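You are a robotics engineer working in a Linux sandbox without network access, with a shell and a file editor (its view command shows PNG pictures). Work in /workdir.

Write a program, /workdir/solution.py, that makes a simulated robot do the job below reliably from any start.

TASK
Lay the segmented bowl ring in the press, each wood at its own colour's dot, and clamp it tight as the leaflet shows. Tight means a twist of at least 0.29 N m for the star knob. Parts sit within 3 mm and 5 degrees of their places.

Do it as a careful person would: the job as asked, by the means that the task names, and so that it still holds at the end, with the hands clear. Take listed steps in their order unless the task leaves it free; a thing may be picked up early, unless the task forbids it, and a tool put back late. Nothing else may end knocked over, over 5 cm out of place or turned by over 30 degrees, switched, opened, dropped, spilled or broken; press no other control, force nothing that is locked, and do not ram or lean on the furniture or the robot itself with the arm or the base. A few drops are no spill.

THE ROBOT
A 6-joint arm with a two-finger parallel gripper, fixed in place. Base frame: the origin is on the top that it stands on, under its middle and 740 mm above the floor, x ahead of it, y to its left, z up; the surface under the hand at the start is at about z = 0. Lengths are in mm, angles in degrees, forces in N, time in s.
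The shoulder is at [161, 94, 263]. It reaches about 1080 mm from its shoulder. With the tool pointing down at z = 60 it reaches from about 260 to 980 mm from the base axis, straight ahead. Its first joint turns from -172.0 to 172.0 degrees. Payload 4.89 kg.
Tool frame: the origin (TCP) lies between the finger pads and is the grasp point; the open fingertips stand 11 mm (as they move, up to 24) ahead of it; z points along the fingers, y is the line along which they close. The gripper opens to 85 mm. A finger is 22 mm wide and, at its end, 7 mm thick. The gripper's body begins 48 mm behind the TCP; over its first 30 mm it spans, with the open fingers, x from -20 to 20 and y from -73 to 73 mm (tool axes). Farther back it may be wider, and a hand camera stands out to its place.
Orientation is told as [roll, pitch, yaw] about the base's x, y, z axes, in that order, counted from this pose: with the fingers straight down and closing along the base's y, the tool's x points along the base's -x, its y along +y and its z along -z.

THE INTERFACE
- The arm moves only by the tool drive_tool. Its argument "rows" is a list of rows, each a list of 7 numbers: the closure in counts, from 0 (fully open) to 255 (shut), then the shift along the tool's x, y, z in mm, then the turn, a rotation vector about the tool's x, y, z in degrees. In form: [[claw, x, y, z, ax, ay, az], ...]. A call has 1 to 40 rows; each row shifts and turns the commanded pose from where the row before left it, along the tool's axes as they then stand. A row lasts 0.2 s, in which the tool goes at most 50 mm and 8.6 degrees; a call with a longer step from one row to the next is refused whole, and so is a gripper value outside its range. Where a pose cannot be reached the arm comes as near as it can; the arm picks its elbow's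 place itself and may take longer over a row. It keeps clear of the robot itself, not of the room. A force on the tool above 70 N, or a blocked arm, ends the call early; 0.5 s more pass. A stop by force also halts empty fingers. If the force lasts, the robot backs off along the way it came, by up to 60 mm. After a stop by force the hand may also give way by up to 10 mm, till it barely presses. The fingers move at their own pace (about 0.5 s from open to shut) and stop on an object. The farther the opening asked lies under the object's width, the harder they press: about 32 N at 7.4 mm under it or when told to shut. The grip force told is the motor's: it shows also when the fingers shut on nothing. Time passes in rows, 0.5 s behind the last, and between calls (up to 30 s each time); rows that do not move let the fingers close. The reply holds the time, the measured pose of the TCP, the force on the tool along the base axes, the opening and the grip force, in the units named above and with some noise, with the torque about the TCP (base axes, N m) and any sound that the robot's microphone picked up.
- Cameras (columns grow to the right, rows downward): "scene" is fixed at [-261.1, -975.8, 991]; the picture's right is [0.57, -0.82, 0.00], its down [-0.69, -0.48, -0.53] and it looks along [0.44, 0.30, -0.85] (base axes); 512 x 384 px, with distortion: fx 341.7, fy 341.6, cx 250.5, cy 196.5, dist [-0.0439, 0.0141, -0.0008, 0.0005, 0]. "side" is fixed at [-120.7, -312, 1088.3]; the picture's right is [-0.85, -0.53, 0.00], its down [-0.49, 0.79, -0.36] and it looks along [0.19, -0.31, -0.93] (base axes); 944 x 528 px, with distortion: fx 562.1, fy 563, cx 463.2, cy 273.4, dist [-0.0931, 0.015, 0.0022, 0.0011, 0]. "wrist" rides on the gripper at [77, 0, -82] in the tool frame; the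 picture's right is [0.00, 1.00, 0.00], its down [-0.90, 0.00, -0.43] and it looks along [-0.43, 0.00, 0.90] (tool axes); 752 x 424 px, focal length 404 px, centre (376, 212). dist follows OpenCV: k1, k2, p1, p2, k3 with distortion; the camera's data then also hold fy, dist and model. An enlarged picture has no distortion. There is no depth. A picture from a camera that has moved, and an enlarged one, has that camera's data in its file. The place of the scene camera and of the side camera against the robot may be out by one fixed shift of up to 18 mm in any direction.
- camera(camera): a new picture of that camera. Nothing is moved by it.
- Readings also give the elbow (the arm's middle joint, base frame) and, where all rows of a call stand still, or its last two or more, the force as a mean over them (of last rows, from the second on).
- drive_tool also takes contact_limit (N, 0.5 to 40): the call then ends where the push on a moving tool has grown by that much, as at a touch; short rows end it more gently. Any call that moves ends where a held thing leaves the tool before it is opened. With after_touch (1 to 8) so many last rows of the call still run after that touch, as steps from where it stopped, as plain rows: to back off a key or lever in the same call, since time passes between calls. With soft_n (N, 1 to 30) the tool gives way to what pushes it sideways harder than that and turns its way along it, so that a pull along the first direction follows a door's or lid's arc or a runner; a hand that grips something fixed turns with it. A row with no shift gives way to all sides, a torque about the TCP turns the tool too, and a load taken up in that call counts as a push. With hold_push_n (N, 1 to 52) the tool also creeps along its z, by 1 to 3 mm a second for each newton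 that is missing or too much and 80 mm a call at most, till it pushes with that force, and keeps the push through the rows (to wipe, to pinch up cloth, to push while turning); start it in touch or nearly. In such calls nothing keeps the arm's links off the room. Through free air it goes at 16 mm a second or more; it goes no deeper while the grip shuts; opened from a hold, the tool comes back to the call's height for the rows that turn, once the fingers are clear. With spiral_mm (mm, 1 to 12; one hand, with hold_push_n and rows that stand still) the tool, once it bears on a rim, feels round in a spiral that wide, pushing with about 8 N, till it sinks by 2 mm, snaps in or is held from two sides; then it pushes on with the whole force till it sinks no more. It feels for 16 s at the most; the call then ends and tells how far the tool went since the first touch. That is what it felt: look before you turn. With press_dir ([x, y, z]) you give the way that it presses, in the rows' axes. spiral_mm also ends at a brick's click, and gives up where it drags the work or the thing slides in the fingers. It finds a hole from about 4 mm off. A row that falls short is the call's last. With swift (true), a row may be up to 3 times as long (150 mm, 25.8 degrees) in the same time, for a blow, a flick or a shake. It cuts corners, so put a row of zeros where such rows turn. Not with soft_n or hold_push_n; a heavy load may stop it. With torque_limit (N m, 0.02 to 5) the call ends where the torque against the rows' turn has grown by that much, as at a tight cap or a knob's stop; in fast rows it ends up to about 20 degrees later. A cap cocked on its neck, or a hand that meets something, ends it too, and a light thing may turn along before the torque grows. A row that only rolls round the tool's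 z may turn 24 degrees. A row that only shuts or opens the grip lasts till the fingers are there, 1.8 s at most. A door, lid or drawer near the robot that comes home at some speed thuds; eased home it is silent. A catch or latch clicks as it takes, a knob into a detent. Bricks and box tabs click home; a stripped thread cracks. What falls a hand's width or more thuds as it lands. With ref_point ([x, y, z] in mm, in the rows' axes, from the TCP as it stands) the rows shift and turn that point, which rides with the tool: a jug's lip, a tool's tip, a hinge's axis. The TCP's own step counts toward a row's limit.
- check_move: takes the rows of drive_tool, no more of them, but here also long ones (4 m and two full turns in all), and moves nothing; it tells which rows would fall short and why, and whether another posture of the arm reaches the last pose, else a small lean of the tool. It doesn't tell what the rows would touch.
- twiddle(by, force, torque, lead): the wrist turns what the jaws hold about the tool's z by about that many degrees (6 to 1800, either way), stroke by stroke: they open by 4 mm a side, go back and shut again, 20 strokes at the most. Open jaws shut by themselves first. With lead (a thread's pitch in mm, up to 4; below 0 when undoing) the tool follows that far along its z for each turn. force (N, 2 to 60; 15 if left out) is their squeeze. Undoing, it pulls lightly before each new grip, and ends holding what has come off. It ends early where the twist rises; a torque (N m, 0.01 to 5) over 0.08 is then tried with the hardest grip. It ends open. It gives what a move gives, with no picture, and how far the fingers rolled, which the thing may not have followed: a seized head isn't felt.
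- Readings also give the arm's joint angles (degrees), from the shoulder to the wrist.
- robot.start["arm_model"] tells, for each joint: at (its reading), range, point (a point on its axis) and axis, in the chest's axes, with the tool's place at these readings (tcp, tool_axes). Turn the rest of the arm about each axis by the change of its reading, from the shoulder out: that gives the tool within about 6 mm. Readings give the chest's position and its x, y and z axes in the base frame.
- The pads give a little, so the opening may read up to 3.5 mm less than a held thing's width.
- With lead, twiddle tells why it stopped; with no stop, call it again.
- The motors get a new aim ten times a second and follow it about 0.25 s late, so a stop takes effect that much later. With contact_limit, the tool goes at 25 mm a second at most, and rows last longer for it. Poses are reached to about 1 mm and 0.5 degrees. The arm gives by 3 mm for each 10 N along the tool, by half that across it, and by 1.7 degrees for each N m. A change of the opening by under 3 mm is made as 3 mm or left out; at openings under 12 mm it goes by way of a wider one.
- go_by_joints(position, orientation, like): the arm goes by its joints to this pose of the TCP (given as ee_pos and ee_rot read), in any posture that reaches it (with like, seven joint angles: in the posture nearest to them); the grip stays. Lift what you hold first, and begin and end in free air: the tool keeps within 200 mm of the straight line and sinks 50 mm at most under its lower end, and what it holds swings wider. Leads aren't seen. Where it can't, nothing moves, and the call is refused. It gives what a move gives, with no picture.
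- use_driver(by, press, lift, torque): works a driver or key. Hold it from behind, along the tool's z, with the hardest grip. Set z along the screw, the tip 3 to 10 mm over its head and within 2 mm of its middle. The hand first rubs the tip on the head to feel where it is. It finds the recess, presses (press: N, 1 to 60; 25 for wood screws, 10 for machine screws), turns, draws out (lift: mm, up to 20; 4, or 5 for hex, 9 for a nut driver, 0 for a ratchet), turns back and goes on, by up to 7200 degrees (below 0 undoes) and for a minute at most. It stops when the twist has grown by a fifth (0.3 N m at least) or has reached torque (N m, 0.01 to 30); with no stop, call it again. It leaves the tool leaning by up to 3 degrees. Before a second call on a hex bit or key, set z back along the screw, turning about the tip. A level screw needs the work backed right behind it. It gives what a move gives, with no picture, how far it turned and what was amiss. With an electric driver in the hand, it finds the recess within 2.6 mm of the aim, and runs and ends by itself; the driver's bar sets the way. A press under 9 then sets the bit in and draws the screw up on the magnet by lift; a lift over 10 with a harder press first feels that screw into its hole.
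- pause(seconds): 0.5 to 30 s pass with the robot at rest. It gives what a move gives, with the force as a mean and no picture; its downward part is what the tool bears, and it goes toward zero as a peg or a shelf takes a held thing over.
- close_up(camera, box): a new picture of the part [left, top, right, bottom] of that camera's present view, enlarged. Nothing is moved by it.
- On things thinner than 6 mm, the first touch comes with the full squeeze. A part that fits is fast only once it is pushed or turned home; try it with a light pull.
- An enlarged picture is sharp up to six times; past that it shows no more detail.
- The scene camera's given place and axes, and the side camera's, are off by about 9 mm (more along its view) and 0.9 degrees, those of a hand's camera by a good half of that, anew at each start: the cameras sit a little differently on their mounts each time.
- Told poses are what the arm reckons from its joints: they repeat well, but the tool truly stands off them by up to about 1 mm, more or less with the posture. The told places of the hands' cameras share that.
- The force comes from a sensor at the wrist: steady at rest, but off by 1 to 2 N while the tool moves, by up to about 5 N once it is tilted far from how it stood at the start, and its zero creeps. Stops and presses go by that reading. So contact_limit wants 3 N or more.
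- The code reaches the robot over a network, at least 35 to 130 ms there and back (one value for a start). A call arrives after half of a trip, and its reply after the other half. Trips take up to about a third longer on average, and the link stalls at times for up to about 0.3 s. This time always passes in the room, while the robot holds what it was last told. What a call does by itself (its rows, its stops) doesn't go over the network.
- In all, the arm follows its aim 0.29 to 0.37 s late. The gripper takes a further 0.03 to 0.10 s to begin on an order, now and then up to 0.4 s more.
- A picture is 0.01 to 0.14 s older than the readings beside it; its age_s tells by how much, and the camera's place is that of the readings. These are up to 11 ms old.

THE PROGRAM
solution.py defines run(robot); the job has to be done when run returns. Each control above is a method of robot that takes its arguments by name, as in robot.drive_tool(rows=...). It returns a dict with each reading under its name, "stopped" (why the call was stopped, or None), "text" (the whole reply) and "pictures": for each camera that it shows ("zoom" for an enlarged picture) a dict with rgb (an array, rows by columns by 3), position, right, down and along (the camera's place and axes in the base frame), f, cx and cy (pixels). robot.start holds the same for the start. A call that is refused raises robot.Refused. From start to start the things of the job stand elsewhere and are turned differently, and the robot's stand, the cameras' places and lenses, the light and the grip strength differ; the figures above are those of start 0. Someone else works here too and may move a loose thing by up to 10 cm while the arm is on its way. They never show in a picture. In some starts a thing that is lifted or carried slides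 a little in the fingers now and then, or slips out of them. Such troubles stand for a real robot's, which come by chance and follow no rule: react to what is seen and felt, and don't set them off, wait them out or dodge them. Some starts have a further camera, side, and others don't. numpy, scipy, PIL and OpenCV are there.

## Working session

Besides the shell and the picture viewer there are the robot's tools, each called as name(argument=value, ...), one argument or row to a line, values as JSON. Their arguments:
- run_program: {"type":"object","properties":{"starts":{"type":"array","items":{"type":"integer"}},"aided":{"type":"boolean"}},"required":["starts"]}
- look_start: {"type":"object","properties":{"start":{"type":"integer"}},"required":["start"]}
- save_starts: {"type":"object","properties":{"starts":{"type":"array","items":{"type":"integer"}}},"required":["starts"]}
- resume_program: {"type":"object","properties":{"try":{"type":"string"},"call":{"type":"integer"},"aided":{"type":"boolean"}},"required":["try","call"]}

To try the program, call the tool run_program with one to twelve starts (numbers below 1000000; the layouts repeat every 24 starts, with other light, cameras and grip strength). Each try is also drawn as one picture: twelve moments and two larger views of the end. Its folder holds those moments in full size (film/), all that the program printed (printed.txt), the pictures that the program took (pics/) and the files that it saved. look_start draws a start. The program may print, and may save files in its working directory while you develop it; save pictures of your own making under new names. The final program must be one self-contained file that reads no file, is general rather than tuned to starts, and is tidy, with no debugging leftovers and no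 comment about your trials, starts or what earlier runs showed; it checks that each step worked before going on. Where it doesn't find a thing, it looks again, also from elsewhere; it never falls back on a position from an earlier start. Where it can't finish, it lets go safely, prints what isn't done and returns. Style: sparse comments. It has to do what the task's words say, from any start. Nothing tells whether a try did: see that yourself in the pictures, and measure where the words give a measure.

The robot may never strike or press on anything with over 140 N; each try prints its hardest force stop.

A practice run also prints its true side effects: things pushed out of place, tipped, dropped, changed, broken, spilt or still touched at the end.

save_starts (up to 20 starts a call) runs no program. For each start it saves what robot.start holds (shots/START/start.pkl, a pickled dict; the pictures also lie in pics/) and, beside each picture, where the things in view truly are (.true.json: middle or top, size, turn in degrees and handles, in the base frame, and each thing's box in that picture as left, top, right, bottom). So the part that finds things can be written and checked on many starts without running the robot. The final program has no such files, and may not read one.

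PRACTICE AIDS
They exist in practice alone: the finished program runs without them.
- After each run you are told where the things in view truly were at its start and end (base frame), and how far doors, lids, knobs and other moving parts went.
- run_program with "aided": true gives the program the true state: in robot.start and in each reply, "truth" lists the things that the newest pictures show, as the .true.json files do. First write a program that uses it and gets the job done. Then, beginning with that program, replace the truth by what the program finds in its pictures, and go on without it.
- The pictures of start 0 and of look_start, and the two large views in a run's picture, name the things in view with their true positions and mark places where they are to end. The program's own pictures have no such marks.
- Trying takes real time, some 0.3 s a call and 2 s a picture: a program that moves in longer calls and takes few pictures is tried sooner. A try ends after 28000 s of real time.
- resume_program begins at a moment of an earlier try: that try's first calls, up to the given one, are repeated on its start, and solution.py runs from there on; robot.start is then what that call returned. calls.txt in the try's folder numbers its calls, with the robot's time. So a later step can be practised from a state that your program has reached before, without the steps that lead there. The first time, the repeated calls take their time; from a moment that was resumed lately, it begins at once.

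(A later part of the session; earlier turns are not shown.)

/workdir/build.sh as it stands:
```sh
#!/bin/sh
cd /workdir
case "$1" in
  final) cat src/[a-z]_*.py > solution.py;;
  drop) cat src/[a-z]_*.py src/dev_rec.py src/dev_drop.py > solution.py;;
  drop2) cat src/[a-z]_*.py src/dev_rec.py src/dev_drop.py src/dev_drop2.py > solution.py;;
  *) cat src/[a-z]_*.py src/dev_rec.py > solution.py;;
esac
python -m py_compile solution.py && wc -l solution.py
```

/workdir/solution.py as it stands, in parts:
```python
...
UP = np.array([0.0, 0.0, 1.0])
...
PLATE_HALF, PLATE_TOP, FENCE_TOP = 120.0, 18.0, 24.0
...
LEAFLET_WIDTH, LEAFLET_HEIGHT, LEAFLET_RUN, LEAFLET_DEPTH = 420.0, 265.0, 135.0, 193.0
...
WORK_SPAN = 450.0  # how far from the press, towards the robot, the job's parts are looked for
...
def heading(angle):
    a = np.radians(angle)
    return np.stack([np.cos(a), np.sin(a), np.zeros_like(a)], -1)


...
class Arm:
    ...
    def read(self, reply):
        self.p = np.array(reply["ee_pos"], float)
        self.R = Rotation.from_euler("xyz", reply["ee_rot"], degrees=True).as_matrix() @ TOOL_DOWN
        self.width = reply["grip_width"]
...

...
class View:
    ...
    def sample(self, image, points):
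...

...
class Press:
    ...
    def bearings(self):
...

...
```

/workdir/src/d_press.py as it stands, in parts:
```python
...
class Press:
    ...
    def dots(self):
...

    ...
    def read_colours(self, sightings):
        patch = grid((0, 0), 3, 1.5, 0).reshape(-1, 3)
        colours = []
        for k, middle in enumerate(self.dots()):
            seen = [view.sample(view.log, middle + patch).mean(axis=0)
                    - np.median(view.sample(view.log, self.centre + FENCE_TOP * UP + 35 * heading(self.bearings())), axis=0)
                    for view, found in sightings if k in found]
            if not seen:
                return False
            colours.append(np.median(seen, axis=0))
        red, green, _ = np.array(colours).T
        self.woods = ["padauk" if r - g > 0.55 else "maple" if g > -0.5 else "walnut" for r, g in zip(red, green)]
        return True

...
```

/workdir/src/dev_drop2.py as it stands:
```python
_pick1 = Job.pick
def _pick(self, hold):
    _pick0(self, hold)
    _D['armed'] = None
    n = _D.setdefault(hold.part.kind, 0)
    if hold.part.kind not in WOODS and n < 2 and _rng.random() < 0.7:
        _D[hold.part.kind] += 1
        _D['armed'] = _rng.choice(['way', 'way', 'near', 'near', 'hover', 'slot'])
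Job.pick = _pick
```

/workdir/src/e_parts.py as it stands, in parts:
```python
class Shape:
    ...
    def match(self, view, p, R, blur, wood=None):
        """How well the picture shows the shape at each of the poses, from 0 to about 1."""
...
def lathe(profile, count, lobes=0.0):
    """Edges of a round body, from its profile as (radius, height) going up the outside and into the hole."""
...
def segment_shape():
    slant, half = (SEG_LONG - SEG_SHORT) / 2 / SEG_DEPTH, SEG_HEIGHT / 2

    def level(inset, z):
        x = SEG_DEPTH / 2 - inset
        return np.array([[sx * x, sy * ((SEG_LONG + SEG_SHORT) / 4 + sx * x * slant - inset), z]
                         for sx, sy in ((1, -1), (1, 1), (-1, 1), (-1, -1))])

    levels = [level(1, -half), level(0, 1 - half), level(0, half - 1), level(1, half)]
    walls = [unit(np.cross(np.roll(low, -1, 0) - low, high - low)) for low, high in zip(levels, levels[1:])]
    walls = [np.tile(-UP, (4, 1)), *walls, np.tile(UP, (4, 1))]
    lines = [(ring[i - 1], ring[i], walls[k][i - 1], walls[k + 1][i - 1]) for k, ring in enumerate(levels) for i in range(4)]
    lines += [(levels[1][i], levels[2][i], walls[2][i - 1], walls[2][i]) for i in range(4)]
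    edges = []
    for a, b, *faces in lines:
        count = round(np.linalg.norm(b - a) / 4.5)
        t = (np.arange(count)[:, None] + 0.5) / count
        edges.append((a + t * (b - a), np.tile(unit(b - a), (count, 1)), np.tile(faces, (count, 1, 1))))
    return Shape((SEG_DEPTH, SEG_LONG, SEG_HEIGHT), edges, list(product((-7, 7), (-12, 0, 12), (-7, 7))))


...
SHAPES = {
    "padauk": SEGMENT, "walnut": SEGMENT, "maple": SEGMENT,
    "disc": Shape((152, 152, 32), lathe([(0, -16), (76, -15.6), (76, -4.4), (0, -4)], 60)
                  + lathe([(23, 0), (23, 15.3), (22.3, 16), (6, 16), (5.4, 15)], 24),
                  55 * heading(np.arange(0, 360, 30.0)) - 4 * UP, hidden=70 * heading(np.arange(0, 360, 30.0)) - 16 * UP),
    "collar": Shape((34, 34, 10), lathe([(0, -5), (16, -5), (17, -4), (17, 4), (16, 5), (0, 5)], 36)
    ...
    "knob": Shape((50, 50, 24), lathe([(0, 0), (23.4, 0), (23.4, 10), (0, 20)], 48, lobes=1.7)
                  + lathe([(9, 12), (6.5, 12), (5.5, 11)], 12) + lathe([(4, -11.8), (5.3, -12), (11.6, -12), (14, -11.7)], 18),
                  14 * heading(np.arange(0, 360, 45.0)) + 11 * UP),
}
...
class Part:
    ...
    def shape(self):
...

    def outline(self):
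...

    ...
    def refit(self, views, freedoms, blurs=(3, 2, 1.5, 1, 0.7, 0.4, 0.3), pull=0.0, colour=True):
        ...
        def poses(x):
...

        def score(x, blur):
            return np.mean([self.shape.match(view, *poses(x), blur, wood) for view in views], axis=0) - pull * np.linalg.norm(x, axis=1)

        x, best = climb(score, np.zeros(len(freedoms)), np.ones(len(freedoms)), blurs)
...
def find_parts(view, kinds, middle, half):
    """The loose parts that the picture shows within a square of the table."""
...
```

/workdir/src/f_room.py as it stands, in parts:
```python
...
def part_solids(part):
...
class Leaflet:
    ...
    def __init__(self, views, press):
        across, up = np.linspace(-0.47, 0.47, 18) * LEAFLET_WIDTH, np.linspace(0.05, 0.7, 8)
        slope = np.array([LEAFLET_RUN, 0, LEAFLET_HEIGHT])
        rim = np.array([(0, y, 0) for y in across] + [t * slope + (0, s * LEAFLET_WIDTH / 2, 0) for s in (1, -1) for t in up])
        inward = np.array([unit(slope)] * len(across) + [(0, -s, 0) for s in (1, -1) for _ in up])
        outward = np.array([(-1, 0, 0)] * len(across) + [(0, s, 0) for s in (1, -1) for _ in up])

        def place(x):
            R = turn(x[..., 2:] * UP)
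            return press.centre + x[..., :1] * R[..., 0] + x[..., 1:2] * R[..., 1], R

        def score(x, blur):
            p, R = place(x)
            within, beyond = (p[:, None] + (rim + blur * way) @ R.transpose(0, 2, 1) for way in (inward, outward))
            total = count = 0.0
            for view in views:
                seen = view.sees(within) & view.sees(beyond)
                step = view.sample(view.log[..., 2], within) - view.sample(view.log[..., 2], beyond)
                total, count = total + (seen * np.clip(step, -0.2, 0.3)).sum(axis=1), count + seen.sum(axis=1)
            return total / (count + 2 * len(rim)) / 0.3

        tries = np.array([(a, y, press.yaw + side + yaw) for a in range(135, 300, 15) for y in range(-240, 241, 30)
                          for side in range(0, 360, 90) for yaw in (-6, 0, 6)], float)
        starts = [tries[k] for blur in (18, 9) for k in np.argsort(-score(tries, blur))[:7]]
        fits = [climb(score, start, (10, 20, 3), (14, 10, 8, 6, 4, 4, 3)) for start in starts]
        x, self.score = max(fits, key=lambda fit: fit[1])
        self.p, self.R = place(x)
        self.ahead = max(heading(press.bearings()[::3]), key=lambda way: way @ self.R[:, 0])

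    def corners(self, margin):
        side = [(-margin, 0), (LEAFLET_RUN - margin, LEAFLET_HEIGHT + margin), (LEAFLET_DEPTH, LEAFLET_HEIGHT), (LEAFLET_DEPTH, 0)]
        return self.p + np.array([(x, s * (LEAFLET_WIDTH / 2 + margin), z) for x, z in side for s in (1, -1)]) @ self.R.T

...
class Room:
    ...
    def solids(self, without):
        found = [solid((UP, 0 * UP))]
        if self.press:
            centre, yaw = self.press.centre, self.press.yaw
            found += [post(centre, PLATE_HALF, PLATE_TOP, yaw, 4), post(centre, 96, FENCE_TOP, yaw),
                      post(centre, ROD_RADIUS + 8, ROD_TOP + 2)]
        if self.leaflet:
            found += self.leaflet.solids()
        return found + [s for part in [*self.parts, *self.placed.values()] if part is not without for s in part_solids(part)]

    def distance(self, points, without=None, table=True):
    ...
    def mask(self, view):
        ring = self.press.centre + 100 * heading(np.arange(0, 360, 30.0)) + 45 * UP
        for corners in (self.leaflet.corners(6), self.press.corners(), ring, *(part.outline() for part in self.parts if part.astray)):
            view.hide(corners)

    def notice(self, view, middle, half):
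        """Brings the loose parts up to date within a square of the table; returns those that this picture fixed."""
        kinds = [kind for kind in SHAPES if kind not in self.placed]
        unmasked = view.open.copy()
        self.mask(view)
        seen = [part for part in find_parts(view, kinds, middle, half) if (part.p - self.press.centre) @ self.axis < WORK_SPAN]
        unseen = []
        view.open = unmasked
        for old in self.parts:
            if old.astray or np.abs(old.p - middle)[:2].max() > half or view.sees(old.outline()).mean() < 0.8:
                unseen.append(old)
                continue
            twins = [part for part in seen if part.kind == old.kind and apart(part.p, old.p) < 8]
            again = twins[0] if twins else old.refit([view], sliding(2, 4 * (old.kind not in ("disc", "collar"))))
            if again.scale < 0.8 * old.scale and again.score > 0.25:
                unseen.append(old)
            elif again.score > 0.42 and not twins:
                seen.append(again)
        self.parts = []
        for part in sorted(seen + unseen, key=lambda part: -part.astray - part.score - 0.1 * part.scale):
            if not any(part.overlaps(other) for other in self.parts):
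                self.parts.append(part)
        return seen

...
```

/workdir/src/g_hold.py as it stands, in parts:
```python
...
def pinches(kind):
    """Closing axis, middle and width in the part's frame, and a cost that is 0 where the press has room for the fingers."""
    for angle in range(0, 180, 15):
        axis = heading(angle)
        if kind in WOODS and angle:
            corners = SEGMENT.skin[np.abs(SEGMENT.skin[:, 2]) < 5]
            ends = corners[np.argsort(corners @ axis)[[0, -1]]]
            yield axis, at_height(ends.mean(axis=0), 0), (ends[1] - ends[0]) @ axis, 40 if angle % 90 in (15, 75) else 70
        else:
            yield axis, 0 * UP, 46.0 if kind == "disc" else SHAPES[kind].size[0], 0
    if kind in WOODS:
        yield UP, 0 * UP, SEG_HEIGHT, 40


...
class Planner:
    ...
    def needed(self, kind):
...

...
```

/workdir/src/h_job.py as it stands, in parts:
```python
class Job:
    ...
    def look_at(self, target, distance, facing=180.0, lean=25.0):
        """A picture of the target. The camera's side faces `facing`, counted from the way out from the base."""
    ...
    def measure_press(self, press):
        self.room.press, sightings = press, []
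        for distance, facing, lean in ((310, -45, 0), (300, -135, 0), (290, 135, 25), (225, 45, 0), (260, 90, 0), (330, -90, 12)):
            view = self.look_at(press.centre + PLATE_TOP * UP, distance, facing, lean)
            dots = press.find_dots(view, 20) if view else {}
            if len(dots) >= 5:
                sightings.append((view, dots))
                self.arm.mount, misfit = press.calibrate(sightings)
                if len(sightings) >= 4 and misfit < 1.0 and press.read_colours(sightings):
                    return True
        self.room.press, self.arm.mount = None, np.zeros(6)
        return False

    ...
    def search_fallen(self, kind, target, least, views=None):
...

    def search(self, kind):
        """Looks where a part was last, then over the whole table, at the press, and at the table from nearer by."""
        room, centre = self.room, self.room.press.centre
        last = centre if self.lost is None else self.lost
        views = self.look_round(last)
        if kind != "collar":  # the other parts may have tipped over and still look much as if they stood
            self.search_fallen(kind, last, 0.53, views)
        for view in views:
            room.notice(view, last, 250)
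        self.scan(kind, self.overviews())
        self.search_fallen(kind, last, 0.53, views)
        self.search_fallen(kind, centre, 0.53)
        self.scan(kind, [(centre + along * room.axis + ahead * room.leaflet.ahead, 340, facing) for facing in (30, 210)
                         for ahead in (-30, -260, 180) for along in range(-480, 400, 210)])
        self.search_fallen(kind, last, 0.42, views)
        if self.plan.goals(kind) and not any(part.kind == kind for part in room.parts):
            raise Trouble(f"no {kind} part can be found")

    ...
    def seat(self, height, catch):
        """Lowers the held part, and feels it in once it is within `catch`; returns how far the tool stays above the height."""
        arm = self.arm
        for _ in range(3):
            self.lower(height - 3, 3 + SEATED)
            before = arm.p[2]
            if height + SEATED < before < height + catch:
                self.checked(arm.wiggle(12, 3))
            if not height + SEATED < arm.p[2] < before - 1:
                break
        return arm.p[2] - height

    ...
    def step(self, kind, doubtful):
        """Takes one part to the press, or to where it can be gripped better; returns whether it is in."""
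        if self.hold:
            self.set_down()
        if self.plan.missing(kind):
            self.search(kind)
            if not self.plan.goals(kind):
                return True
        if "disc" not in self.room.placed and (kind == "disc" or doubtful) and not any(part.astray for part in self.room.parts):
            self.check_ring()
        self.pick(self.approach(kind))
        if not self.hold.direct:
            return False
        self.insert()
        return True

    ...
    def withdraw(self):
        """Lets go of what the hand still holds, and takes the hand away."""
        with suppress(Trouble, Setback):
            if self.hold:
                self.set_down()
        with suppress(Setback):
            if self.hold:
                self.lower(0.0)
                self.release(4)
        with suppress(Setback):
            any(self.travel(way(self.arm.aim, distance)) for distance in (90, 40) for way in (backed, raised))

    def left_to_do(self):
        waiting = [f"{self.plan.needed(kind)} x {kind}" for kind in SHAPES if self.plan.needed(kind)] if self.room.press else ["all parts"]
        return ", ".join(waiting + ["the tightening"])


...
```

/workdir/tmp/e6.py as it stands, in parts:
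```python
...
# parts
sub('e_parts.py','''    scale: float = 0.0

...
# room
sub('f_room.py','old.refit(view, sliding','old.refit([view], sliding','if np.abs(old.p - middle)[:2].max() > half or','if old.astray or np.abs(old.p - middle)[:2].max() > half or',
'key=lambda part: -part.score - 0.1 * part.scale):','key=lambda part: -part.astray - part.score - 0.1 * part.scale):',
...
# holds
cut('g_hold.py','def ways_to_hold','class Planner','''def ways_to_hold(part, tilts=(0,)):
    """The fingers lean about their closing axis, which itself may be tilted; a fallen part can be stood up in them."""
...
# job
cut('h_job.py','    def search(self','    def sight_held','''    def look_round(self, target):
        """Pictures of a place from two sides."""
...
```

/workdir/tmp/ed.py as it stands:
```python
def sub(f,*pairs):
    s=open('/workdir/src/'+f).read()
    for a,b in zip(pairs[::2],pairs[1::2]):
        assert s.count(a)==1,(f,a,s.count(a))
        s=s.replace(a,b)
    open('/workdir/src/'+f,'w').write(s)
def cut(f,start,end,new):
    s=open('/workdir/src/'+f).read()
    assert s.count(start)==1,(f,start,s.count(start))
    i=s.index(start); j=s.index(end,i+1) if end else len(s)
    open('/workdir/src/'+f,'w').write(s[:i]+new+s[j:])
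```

run_program(
  starts=[106,108,110,111,113,119],
  aided=true,
)

```text
start 106: the program ran to its end; ended at 1123 s after 608 calls; force stops 0; side effects: none; picture: runs/029_start106/film.png
truly, at the start (base frame, mm): maple segment middle [162.0, -621.0, 11.0], turned -130.0 degrees; walnut segment middle [195.0, -732.0, 11.0], turned 23.0 degrees; maple segment middle [436.0, -704.0, 11.0], turned 143.0 degrees; padauk segment middle [425.0, -630.0, 11.0], turned -31.0 degrees; maple segment middle [325.0, -618.0, 11.0], turned 14.0 degrees; walnut segment middle [256.0, -731.0, 11.0], turned -126.0 degrees; maple segment middle [355.0, -702.0, 11.0], turned 170.0 degrees; padauk segment middle [126.0, -470.0, 11.0], turned 133.0 degrees; maple segment middle [262.0, -665.0, 11.0], turned 25.0 degrees; walnut segment middle [138.0, -851.0, 11.0], turned 116.0 degrees; maple segment middle [388.0, -782.0, 11.0], turned 65.0 degrees; padauk segment middle [329.0, -853.0, 11.0], turned -170.0 degrees; pressure disc middle [344.0, -149.0, 16.0], turned -3.0 degrees; steel collar middle [180.0, -185.0, 5.0], turned -7.0 degrees; star knob middle [70.0, -362.0, 12.0], turned -34.0 degrees
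truly, at the end (base frame, mm): maple segment middle [238.0, -477.0, 29.0], turned -150.0 degrees; walnut segment middle [336.0, -376.0, 29.0], turned 60.0 degrees; maple segment middle [301.0, -513.0, 29.0], turned -90.0 degrees; padauk segment middle [373.0, -441.0, 29.0], turned 1.0 degrees; maple segment middle [300.0, -367.0, 29.0], turned 90.0 degrees; walnut segment middle [337.0, -503.0, 29.0], turned -60.0 degrees; maple segment middle [236.0, -403.0, 29.0], turned 150.0 degrees; padauk segment middle [263.0, -377.0, 29.0], turned 120.0 degrees; maple segment middle [363.0, -404.0, 29.0], turned 31.0 degrees; walnut segment middle [227.0, -441.0, 29.0], turned -180.0 degrees; maple segment middle [364.0, -477.0, 29.0], turned -30.0 degrees; padauk segment middle [264.0, -504.0, 29.0], turned -120.0 degrees; pressure disc middle [287.0, -284.0, 36.0], turned -11.0 degrees; steel collar middle [180.0, -185.0, 5.0], turned -7.0 degrees; star knob middle [70.0, -362.0, 12.0], turned -34.0 degrees; green pencil middle [419.0, 35.0, 86.0], turned 90.0 degrees
padauk: the part wasn't gripped
padauk: the part slipped out
padauk: the part slipped out
maple: the part slipped out
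maple: the part slipped out
disc: the part slipped out
disc: the part slipped out
disc: the part slipped out
Stopped: no disc part can be found. Not done: 1 x disc, 1 x collar, 1 x knob, the tightening.
end: tight=False placed=12 t=1122s calls=608 pics=119 cpu=343

start 108: the program ran to its end; ended at 991 s after 546 calls; force stops 0; side effects: none; picture: runs/029_start108/film.png
truly, at the start (base frame, mm): maple segment middle [280.0, -766.0, 11.0], turned 94.0 degrees; walnut segment middle [172.0, -692.0, 11.0], turned 141.0 degrees; maple segment middle [347.0, -754.0, 11.0], turned -86.0 degrees; padauk segment middle [427.0, -632.0, 11.0], turned 63.0 degrees; maple segment middle [349.0, -621.0, 11.0], turned 20.0 degrees; walnut segment middle [204.0, -819.0, 11.0], turned 156.0 degrees; maple segment middle [417.0, -712.0, 11.0], turned -37.0 degrees; padauk segment middle [82.0, -561.0, 11.0], turned 107.0 degrees; maple segment middle [131.0, -460.0, 11.0], turned -47.0 degrees; walnut segment middle [130.0, -866.0, 11.0], turned -51.0 degrees; maple segment middle [455.0, -820.0, 11.0], turned 69.0 degrees; padauk segment middle [327.0, -861.0, 11.0], turned -28.0 degrees; pressure disc middle [314.0, -156.0, 16.0], turned 3.0 degrees; steel collar middle [128.0, -303.0, 5.0], turned 12.0 degrees; star knob middle [223.0, -280.0, 12.0], turned -170.0 degrees; segment press leaflet middle [586.0, -458.0, 133.0], turned -90.0 degrees
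truly, at the end (base frame, mm): maple segment middle [301.0, -367.0, 29.0], turned 90.0 degrees; walnut segment middle [227.0, -440.0, 29.0], turned 180.0 degrees; maple segment middle [236.0, -476.0, 29.0], turned -150.0 degrees; padauk segment middle [373.0, -440.0, 29.0], turned 0.0 degrees; maple segment middle [363.0, -404.0, 29.0], turned 30.0 degrees; walnut segment middle [337.0, -377.0, 29.0], turned 60.0 degrees; maple segment middle [300.0, -513.0, 29.0], turned -90.0 degrees; padauk segment middle [264.0, -377.0, 29.0], turned 120.0 degrees; maple segment middle [363.0, -476.0, 29.0], turned -30.0 degrees; walnut segment middle [336.0, -503.0, 29.0], turned -60.0 degrees; maple segment middle [237.0, -403.0, 29.0], turned 150.0 degrees; padauk segment middle [263.0, -503.0, 29.0], turned -120.0 degrees; pressure disc middle [300.0, -440.0, 56.0], turned -27.0 degrees; steel collar middle [300.0, -440.0, 77.0], turned 45.0 degrees; star knob middle [300.0, -440.0, 94.0], turned 171.0 degrees; segment press leaflet middle [586.0, -458.0, 133.0], turned -90.0 degrees
padauk: the part slipped out
padauk: the part slipped out
padauk: the part slipped out
walnut: the part slipped out
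walnut: the part slipped out
maple: the part slipped out
maple: the part slipped out
end: tight=True placed=15 t=991s calls=546 pics=90 cpu=198

start 110: the program ran to its end; ended at 1282 s after 660 calls; force stops 0; side effects: none; picture: runs/029_start110/film.png
truly, at the start (base frame, mm): maple segment middle [731.0, -454.0, 11.0], turned 22.0 degrees; walnut segment middle [759.0, -515.0, 11.0], turned -33.0 degrees; maple segment middle [929.0, -278.0, 11.0], turned -87.0 degrees; padauk segment middle [800.0, -313.0, 11.0], turned -30.0 degrees; maple segment middle [745.0, -356.0, 11.0], turned -80.0 degrees; walnut segment middle [868.0, -574.0, 11.0], turned 94.0 degrees; maple segment middle [877.0, -322.0, 11.0], turned 51.0 degrees; padauk segment middle [649.0, -489.0, 11.0], turned 154.0 degrees; maple segment middle [685.0, -401.0, 11.0], turned -90.0 degrees; walnut segment middle [807.0, -629.0, 11.0], turned 144.0 degrees; maple segment middle [883.0, -417.0, 11.0], turned 54.0 degrees; padauk segment middle [828.0, -475.0, 11.0], turned -124.0 degrees; pressure disc middle [331.0, -55.0, 16.0], turned 127.0 degrees; steel collar middle [464.0, -102.0, 5.0], turned -70.0 degrees; star knob middle [435.0, -335.0, 12.0], turned -75.0 degrees; segment press leaflet middle [722.0, 32.0, 133.0], turned -40.0 degrees
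truly, at the end (base frame, mm): maple segment middle [665.0, -221.0, 29.0], turned 15.0 degrees; walnut segment middle [665.0, -259.0, 29.0], turned -15.0 degrees; maple segment middle [524.0, -261.0, 29.0], turned -164.0 degrees; padauk segment middle [646.0, -189.0, 29.0], turned 45.0 degrees; maple segment middle [646.0, -291.0, 29.0], turned -45.0 degrees; walnut segment middle [577.0, -170.0, 29.0], turned 105.0 degrees; maple segment middle [614.0, -170.0, 29.0], turned 75.0 degrees; padauk segment middle [523.0, -224.0, 29.0], turned 166.0 degrees; maple segment middle [576.0, -311.0, 29.0], turned -104.0 degrees; walnut segment middle [544.0, -293.0, 29.0], turned -134.0 degrees; maple segment middle [544.0, -188.0, 29.0], turned 135.0 degrees; padauk segment middle [614.0, -311.0, 29.0], turned -74.0 degrees; pressure disc middle [595.0, -240.0, 56.0], turned 113.0 degrees; steel collar middle [594.0, -240.0, 77.0], turned -70.0 degrees; star knob middle [594.0, -240.0, 94.0], turned -99.0 degrees; segment press leaflet middle [722.0, 32.0, 133.0], turned -40.0 degrees
padauk: the part wasn't gripped
padauk: the part slipped out
maple: the part slipped out
maple: the part slipped out
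maple: the part slipped out
maple: the part slipped out
maple: the part slipped out
disc: the part slipped out
end: tight=True placed=15 t=1282s calls=660 pics=100 cpu=283

start 111: the program ran to its end; ended at 1049 s after 609 calls; force stops 0; side effects: none; picture: runs/029_start111/film.png
truly, at the start (base frame, mm): maple segment middle [221.0, -739.0, 11.0], turned 5.0 degrees; walnut segment middle [-6.0, -676.0, 11.0], turned -102.0 degrees; maple segment middle [418.0, -829.0, 11.0], turned -17.0 degrees; padauk segment middle [410.0, -726.0, 11.0], turned 19.0 degrees; maple segment middle [334.0, -717.0, 11.0], turned -130.0 degrees; walnut segment middle [326.0, -867.0, 11.0], turned 16.0 degrees; maple segment middle [336.0, -796.0, 11.0], turned 170.0 degrees; padauk segment middle [109.0, -718.0, 11.0], turned -52.0 degrees; maple segment middle [276.0, -732.0, 11.0], turned 12.0 degrees; walnut segment middle [216.0, -946.0, 11.0], turned -88.0 degrees; maple segment middle [486.0, -918.0, 11.0], turned -60.0 degrees; padauk segment middle [289.0, -949.0, 11.0], turned 60.0 degrees; pressure disc middle [456.0, -210.0, 16.0], turned -69.0 degrees; steel collar middle [411.0, -371.0, 5.0], turned 14.0 degrees; star knob middle [81.0, -405.0, 12.0], turned -71.0 degrees; green pencil middle [259.0, -65.0, 86.0], turned 90.0 degrees
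truly, at the end (base frame, mm): maple segment middle [364.0, -576.0, 29.0], turned -30.0 degrees; walnut segment middle [337.0, -603.0, 29.0], turned -60.0 degrees; maple segment middle [300.0, -467.0, 29.0], turned 90.0 degrees; padauk segment middle [373.0, -540.0, 29.0], turned 0.0 degrees; maple segment middle [301.0, -613.0, 29.0], turned -90.0 degrees; walnut segment middle [227.0, -541.0, 29.0], turned -180.0 degrees; maple segment middle [237.0, -577.0, 29.0], turned -150.0 degrees; padauk segment middle [264.0, -603.0, 29.0], turned -119.0 degrees; maple segment middle [364.0, -504.0, 29.0], turned 30.0 degrees; walnut segment middle [338.0, -478.0, 29.0], turned 60.0 degrees; maple segment middle [236.0, -504.0, 29.0], turned 151.0 degrees; padauk segment middle [262.0, -477.0, 29.0], turned 120.0 degrees; pressure disc middle [300.0, -540.0, 56.0], turned -98.0 degrees; steel collar middle [300.0, -540.0, 77.0], turned -16.0 degrees; star knob middle [300.0, -540.0, 94.0], turned -69.0 degrees; segment press leaflet middle [578.0, -598.0, 133.0], turned -85.0 degrees
padauk: the part slipped out
padauk: the part slipped out
padauk: the part slipped out
padauk: the part slipped out
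walnut: the part slipped out
walnut: the part slipped out
maple: the part slipped out
maple: the way was blocked
end: tight=True placed=15 t=1049s calls=609 pics=94 cpu=151

start 113: the program ran to its end; ended at 1068 s after 588 calls; force stops 0; side effects: none; picture: runs/029_start113/film.png
truly, at the start (base frame, mm): maple segment middle [132.0, -578.0, 11.0], turned 108.0 degrees; walnut segment middle [154.0, -675.0, 11.0], turned -114.0 degrees; maple segment middle [413.0, -700.0, 11.0], turned 7.0 degrees; padauk segment middle [417.0, -615.0, 11.0], turned 0.0 degrees; maple segment middle [334.0, -627.0, 11.0], turned -13.0 degrees; walnut segment middle [213.0, -787.0, 11.0], turned -151.0 degrees; maple segment middle [295.0, -737.0, 11.0], turned 8.0 degrees; padauk segment middle [195.0, -606.0, 11.0], turned -24.0 degrees; maple segment middle [285.0, -630.0, 11.0], turned 5.0 degrees; walnut segment middle [110.0, -749.0, 11.0], turned -104.0 degrees; maple segment middle [398.0, -818.0, 11.0], turned -13.0 degrees; padauk segment middle [294.0, -805.0, 11.0], turned 0.0 degrees; pressure disc middle [411.0, -186.0, 16.0], turned 82.0 degrees; steel collar middle [120.0, -277.0, 5.0], turned 89.0 degrees; star knob middle [210.0, -95.0, 12.0], turned -5.0 degrees
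truly, at the end (base frame, mm): maple segment middle [237.0, -403.0, 29.0], turned 150.0 degrees; walnut segment middle [339.0, -502.0, 29.0], turned -58.0 degrees; maple segment middle [300.0, -513.0, 29.0], turned -89.0 degrees; padauk segment middle [373.0, -438.0, 29.0], turned 1.0 degrees; maple segment middle [364.0, -475.0, 29.0], turned -29.0 degrees; walnut segment middle [228.0, -440.0, 29.0], turned -180.0 degrees; maple segment middle [300.0, -367.0, 29.0], turned 90.0 degrees; padauk segment middle [264.0, -503.0, 29.0], turned -120.0 degrees; maple segment middle [363.0, -402.0, 29.0], turned 31.0 degrees; walnut segment middle [336.0, -377.0, 29.0], turned 60.0 degrees; maple segment middle [237.0, -477.0, 29.0], turned -150.0 degrees; padauk segment middle [264.0, -377.0, 29.0], turned 120.0 degrees; pressure disc middle [300.0, -440.0, 56.0], turned 52.0 degrees; steel collar middle [300.0, -440.0, 77.0], turned 119.0 degrees; star knob middle [300.0, -440.0, 94.0], turned -67.0 degrees; segment press leaflet middle [558.0, -528.0, 133.0], turned -87.0 degrees
padauk: the part slipped out
walnut: the part slipped out
maple: the part slipped out
maple: the part slipped out
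maple: the part slipped out
end: tight=True placed=15 t=1068s calls=588 pics=85 cpu=178

start 119: the program ran to its end; ended at 1126 s after 695 calls; force stops 0; side effects: none; picture: runs/029_start119/film.png
truly, at the start (base frame, mm): maple segment middle [206.0, -771.0, 11.0], turned -15.0 degrees; walnut segment middle [-33.0, -679.0, 11.0], turned 52.0 degrees; maple segment middle [357.0, -834.0, 11.0], turned 146.0 degrees; padauk segment middle [382.0, -690.0, 11.0], turned 73.0 degrees; maple segment middle [317.0, -714.0, 11.0], turned -2.0 degrees; walnut segment middle [285.0, -964.0, 11.0], turned 6.0 degrees; maple segment middle [280.0, -786.0, 11.0], turned 13.0 degrees; padauk segment middle [7.0, -610.0, 11.0], turned -59.0 degrees; maple segment middle [147.0, -706.0, 11.0], turned 46.0 degrees; walnut segment middle [138.0, -778.0, 11.0], turned -120.0 degrees; maple segment middle [194.0, -986.0, 11.0], turned 118.0 degrees; padauk segment middle [279.0, -872.0, 11.0], turned -6.0 degrees; pressure disc middle [275.0, -205.0, 16.0], turned -13.0 degrees; steel collar middle [170.0, -364.0, 5.0], turned -131.0 degrees; star knob middle [15.0, -441.0, 12.0], turned 21.0 degrees; segment press leaflet middle [518.0, -444.0, 133.0], turned -88.0 degrees
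truly, at the end (base frame, mm): maple segment middle [314.0, -576.0, 29.0], turned -30.0 degrees; walnut segment middle [286.0, -477.0, 29.0], turned 60.0 degrees; maple segment middle [314.0, -504.0, 29.0], turned 30.0 degrees; padauk segment middle [214.0, -477.0, 29.0], turned 120.0 degrees; maple segment middle [251.0, -613.0, 29.0], turned -90.0 degrees; walnut segment middle [177.0, -540.0, 29.0], turned -180.0 degrees; maple segment middle [187.0, -576.0, 29.0], turned -150.0 degrees; padauk segment middle [214.0, -604.0, 29.0], turned -120.0 degrees; maple segment middle [250.0, -467.0, 29.0], turned 90.0 degrees; walnut segment middle [287.0, -603.0, 29.0], turned -60.0 degrees; maple segment middle [187.0, -504.0, 29.0], turned 150.0 degrees; padauk segment middle [323.0, -540.0, 29.0], turned 0.0 degrees; pressure disc middle [250.0, -541.0, 56.0], turned -13.0 degrees; steel collar middle [250.0, -540.0, 77.0], turned -133.0 degrees; star knob middle [250.0, -540.0, 94.0], turned 21.0 degrees; segment press leaflet middle [518.0, -444.0, 133.0], turned -88.0 degrees
padauk: the part slipped out
padauk: the part slipped out
padauk: the part slipped out
padauk: the part wasn't gripped
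maple: the part slipped out
maple: the part slipped out
maple: the part slipped out
maple: the part slipped out
end: tight=True placed=15 t=1126s calls=695 pics=100 cpu=195
```

```bash
cd /workdir; grep -v "ring \|fit sight\|  turn\|check_move\|look_at_scan\|notice -> \|feel " runs/029_start106/log.txt | tail -22 | cut -c1-200; echo; grep -B9 -A3 "way was blocked" runs/029_start111/log.txt | grep -v "fit sight" | cut -c1-220 | head -16
```

```text
[445 742s] search disc -> None 
[447 770s] approach disc -> Hold(disc[ 300.  -331.9   46.4] y157 s0.72 TILT25 tcp[ 299.9 -323.4   64.9] lean25 w46/62 direct=False) true-est [-0.  -0.1 -0.4] yaw -180 tilt 25
[454 782s] pick -> None width 44.4
[457 785s] DROP way disc [ 300.4 -412.5  171.4]
[459 787s] set_down raised Setback('the part slipped out')
[462 793s] look 80 look_at_<genexpr>_look_round_search
[465 798s] look 81 look_at_<genexpr>_look_round_search
[465 798s] notice_fallen -> disc[ 286.9 -312.3   40.8] y164 s0.71 TILT20 true-est [ 0.1 -0.7  0.2] yaw 165 tilt 20
[465 798s] search disc -> None 
[467 824s] approach disc -> Hold(disc[ 286.9 -312.3   40.8] y164 s0.71 TILT20 tcp[ 286.8 -305.3   59.9] lean20 w46/62 direct=False) true-est [ 0.1 -0.7  0.2] yaw 165 tilt 20
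[471 832s] pick -> None width 46.0
[474 836s] DROP near disc [ 295.6 -490.7  165.5]
[476 838s] set_down raised Setback('the part slipped out')
[479 844s] look 82 look_at_<genexpr>_look_round_search
[482 850s] look 83 look_at_<genexpr>_look_round_search
[482 850s] notice_fallen -> None None
[494 891s] notice_fallen -> None None
[497 925s] look 88 look_at_<genexpr>_look_round_search_fallen
[500 931s] look 89 look_at_<genexpr>_look_round_search_fallen
[500 931s] notice_fallen -> None None
[606 1096s] notice_fallen -> None None
[606 1096s] search raised Trouble('no disc part can be found')

[413 694s] notice_fallen -> maple[ 299.5 -461.    33.1] y91 s0.65 TILT18 true-est [-0.5  0.  -1.1] yaw -1 tilt 19
[413 694s] notice -> [collar[ 410.8 -369.3    5. ] y0 s0.65] 
[413 694s] notice -> [knob[  79.8 -406.6   12. ] y20 s0.69] 
[413 694s] search maple -> None 
[415 709s] approach maple -> Hold(maple[ 299.5 -461.    33.1] y91 s0.65 TILT18 tcp[ 289.7 -469.    56.9] lean45 w24/40 direct=False) true-est [-0.5  0.  -1.1] yaw -1 tilt 19
[417 714s] feel [ 289.7 -469.    56.9] -> None at [ 289.3 -469.3   56.8] F[ 0.6  0.7 -1.2]
[419 716s] pick -> None width 24.0
[422 721s] feel [ 289.7 -339.8   30. ] 6.0 -> stopped at [ 290.3 -339.9   36.9] F[ 0.4 -0.1 -1. ]
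[423 722s] feel [ 290.3 -339.9   30. ] 6.0 -> stopped at [ 290.3 -339.8   36.9] F[ 1.   0.2 -0.1]
[425 725s] set_down raised Setback('the way was blocked')
[428 733s] look 76 look_at_<genexpr>_look_round_search
[431 739s] look 77 look_at_<genexpr>_look_round_search
[431 739s] notice_fallen -> maple[ 300.2 -339.7   12.6] y90 s0.64 true-est [ 0.8 -0.3 -1.6] yaw -0 tilt 0
```

```bash
cd /workdir/tmp; python - <<'E'
from ed import *
sub('h_job.py','''        self.search_fallen(kind, last, 0.42, views)
''','''        for way in heading(room.press.bearings()[::3]):
            self.search_fallen(kind, centre + 170 * way, 0.53)
        self.search_fallen(kind, last, 0.42, views)
''','''"""Looks where a part was last, then over the whole table, at the press, and at the table from nearer by."""''','''"""Looks where a part was last, then over the whole table and at the press, then at both from nearer by."""''')
E
cd ..; ./build.sh final; python - <<'E'
import ast,re,collections
s=open('/workdir/solution.py').read(); t=ast.parse(s)
names=collections.Counter(re.findall(r'[A-Za-z_][A-Za-z_0-9]*',s))
defs=set()
for n in ast.walk(t):
    if isinstance(n,(ast.FunctionDef,ast.ClassDef)): defs.add(n.name)
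    if isinstance(n,ast.Name) and isinstance(n.ctx,ast.Store): defs.add(n.id)
    if isinstance(n,ast.Attribute) and isinstance(n.ctx,ast.Store): defs.add(n.attr)
    if isinstance(n,ast.alias): defs.add(n.asname or n.name)
    if isinstance(n,ast.arg): defs.add(n.arg)
print([d for d in defs if names[d]<2])
# locals stored and never loaded
for f in ast.walk(t):
    if isinstance(f,ast.FunctionDef):
        st={n.id for n in ast.walk(f) if isinstance(n,ast.Name) and isinstance(n.ctx,ast.Store)}|{a.arg for a in f.args.args}
        ld={n.id for n in ast.walk(f) if isinstance(n,ast.Name) and isinstance(n.ctx,ast.Load)}
        if st-ld-{'_','self'}: print(f.name,st-ld-{'_','self'})
at={n.attr for n in ast.walk(t) if isinstance(n,ast.Attribute) and isinstance(n.ctx,ast.Store)}-{n.attr for n in ast.walk(t) if isinstance(n,ast.Attribute) and isinstance(n.ctx,ast.Load)}
print('attrs never read',at)
for i,l in enumerate(s.splitlines(),1):
    if len(l)>122: print(i,len(l),l.strip()[:70])
print(repr(s[-120:]))
E
```

```text
1539 solution.py
[]
attrs never read set()
468 124 - np.median(view.sample(view.log, self.centre + FENCE_TOP * UP + 35 * 
547 125 lines = [(ring[i - 1], ring[i], walls[k][i - 1], walls[k + 1][i - 1]) 
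566 127 + lathe([(9, 12), (6.5, 12), (5.5, 11)], 12) + lathe([(4, -11.8), (5.3
631 136 return np.mean([self.shape.match(view, *poses(x), blur, wood) for view
785 126 rim = np.array([(0, y, 0) for y in across] + [t * slope + (0, s * LEAF
812 131 side = [(-margin, 0), (LEAFLET_RUN - margin, LEAFLET_HEIGHT + margin),
840 125 return found + [s for part in [*self.parts, *self.placed.values()] if 
902 134 for corners in (self.leaflet.corners(6), self.press.corners(), ring, *
910 127 seen = [part for part in find_parts(view, kinds, middle, half) if (par
1024 124 """Closing axis, middle and width in the part's frame, and a cost that
1211 130 for distance, facing, lean in ((310, -45, 0), (300, -135, 0), (290, 13
1378 127 """Lowers the held part, and feels it in once it is within `catch`; re
1488 128 if "disc" not in self.room.placed and (kind == "disc" or doubtful) and
1527 139 waiting = [f"{self.plan.needed(kind)} x {kind}" for kind in SHAPES if 
'e, Setback, robot.Refused) as why:\n        print(f"Stopped: {why}. Not done: {job.left_to_do()}.")\n    job.withdraw()\n\n\n'
```

```bash
cd /workdir/tmp; python - <<'E'
from ed import *
sub('d_press.py','''        colours = []
        for k, middle in enumerate(self.dots()):
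            seen = [view.sample(view.log, middle + patch).mean(axis=0)
                    - np.median(view.sample(view.log, self.centre + FENCE_TOP * UP + 35 * heading(self.bearings())), axis=0)
''','''        boss, colours = self.centre + FENCE_TOP * UP + 35 * heading(self.bearings()), []
        for k, middle in enumerate(self.dots()):
            seen = [view.sample(view.log, middle + patch).mean(axis=0) - np.median(view.sample(view.log, boss), axis=0)
''')
sub('e_parts.py','''    lines = [(ring[i - 1], ring[i], walls[k][i - 1], walls[k + 1][i - 1]) for k, ring in enumerate(levels) for i in range(4)]
''','''    lines = [(ring[i - 1], ring[i], walls[k][i - 1], walls[k + 1][i - 1])
             for k, ring in enumerate(levels) for i in range(4)]
''','''                  + lathe([(9, 12), (6.5, 12), (5.5, 11)], 12) + lathe([(4, -11.8), (5.3, -12), (11.6, -12), (14, -11.7)], 18),
''','''                  + lathe([(9, 12), (6.5, 12), (5.5, 11)], 12)
                  + lathe([(4, -11.8), (5.3, -12), (11.6, -12), (14, -11.7)], 18),
''','''            return np.mean([self.shape.match(view, *poses(x), blur, wood) for view in views], axis=0) - pull * np.linalg.norm(x, axis=1)
''','''            matches = [self.shape.match(view, *poses(x), blur, wood) for view in views]
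            return np.mean(matches, axis=0) - pull * np.linalg.norm(x, axis=1)
''')
sub('f_room.py','''        rim = np.array([(0, y, 0) for y in across] + [t * slope + (0, s * LEAFLET_WIDTH / 2, 0) for s in (1, -1) for t in up])
''','''        sides = [t * slope + (0, s * LEAFLET_WIDTH / 2, 0) for s in (1, -1) for t in up]
        rim = np.array([(0, y, 0) for y in across] + sides)
''','''        side = [(-margin, 0), (LEAFLET_RUN - margin, LEAFLET_HEIGHT + margin), (LEAFLET_DEPTH, LEAFLET_HEIGHT), (LEAFLET_DEPTH, 0)]
''','''        side = [(-margin, 0), (LEAFLET_RUN - margin, LEAFLET_HEIGHT + margin),
                (LEAFLET_DEPTH, LEAFLET_HEIGHT), (LEAFLET_DEPTH, 0)]
''','''        return found + [s for part in [*self.parts, *self.placed.values()] if part is not without for s in part_solids(part)]
''','''        parts = [part for part in [*self.parts, *self.placed.values()] if part is not without]
        return found + [planes for part in parts for planes in part_solids(part)]
''','''        for corners in (self.leaflet.corners(6), self.press.corners(), ring, *(part.outline() for part in self.parts if part.astray)):
''','''        strays = [part.outline() for part in self.parts if part.astray]
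        for corners in (self.leaflet.corners(6), self.press.corners(), ring, *strays):
''','''        seen = [part for part in find_parts(view, kinds, middle, half) if (part.p - self.press.centre) @ self.axis < WORK_SPAN]
''','''        seen = [part for part in find_parts(view, kinds, middle, half)
                if (part.p - self.press.centre) @ self.axis < WORK_SPAN]
''')
sub('g_hold.py','"""Closing axis, middle and width in the part\'s frame, and a cost that is 0 where the press has room for the fingers."""','"""Closing axis, middle and width in the part\'s frame, and a cost that is 0 for a pinch that suits the press."""')
sub('h_job.py','''        for distance, facing, lean in ((310, -45, 0), (300, -135, 0), (290, 135, 25), (225, 45, 0), (260, 90, 0), (330, -90, 12)):
            view = self.look_at(press.centre + PLATE_TOP * UP, distance, facing, lean)
''','''        for stance in ((310, -45, 0), (300, -135, 0), (290, 135, 25), (225, 45, 0), (260, 90, 0), (330, -90, 12)):
            view = self.look_at(press.centre + PLATE_TOP * UP, *stance)
''','"""Lowers the held part, and feels it in once it is within `catch`; returns how far the tool stays above the height."""','"""Lowers the held part, feels it in once it is within `catch`, and returns how far it stays too high."""',
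'''        if "disc" not in self.room.placed and (kind == "disc" or doubtful) and not any(part.astray for part in self.room.parts):
''','''        in_view = "disc" not in self.room.placed and not any(part.astray for part in self.room.parts)
        if in_view and (kind == "disc" or doubtful):
''','''        waiting = [f"{self.plan.needed(kind)} x {kind}" for kind in SHAPES if self.plan.needed(kind)] if self.room.press else ["all parts"]
        return ", ".join(waiting + ["the tightening"])
''','''        if not self.room.press:
            return "the whole job"
        waiting = [f"{self.plan.needed(kind)} x {kind}" for kind in SHAPES if self.plan.needed(kind)]
        return ", ".join(waiting + ["the tightening"])
''','''        with suppress(Trouble, Setback):
''','''        with suppress(Trouble, Setback, self.robot.Refused):
''','''        with suppress(Setback):
            if self.hold:''','''        with suppress(Setback, self.robot.Refused):
            if self.hold:''','''        with suppress(Setback):
            any(''','''        with suppress(Setback, self.robot.Refused):
            any(''','''{job.left_to_do()}.")
    job.withdraw()


''','''{job.left_to_do()}.")
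    finally:
        job.withdraw()
''')
s=open('/workdir/src/dev_rec.py').read()
if not s.startswith('\n'): open('/workdir/src/dev_rec.py','w').write('\n\n'+s)
E
cd ..; ./build.sh final; tail -32 solution.py; awk 'length>122' solution.py | wc -l; ./build.sh
```

```text
1548 solution.py
                print(f"{kind}: {why}")
                doubtful = apart(self.arm.p, self.room.press.centre) < PLATE_HALF
                self.room.parts = [part for part in self.room.parts if not part.astray]
        self.tighten()

    def withdraw(self):
        """Lets go of what the hand still holds, and takes the hand away."""
        with suppress(Trouble, Setback, self.robot.Refused):
            if self.hold:
                self.set_down()
        with suppress(Setback, self.robot.Refused):
            if self.hold:
                self.lower(0.0)
                self.release(4)
        with suppress(Setback, self.robot.Refused):
            any(self.travel(way(self.arm.aim, distance)) for distance in (90, 40) for way in (backed, raised))

    def left_to_do(self):
        if not self.room.press:
            return "the whole job"
        waiting = [f"{self.plan.needed(kind)} x {kind}" for kind in SHAPES if self.plan.needed(kind)]
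        return ", ".join(waiting + ["the tightening"])


def run(robot):
    job = Job(robot)
    try:
        job.work()
    except (Trouble, Setback, robot.Refused) as why:
        print(f"Stopped: {why}. Not done: {job.left_to_do()}.")
    finally:
        job.withdraw()
0
1642 solution.py
```

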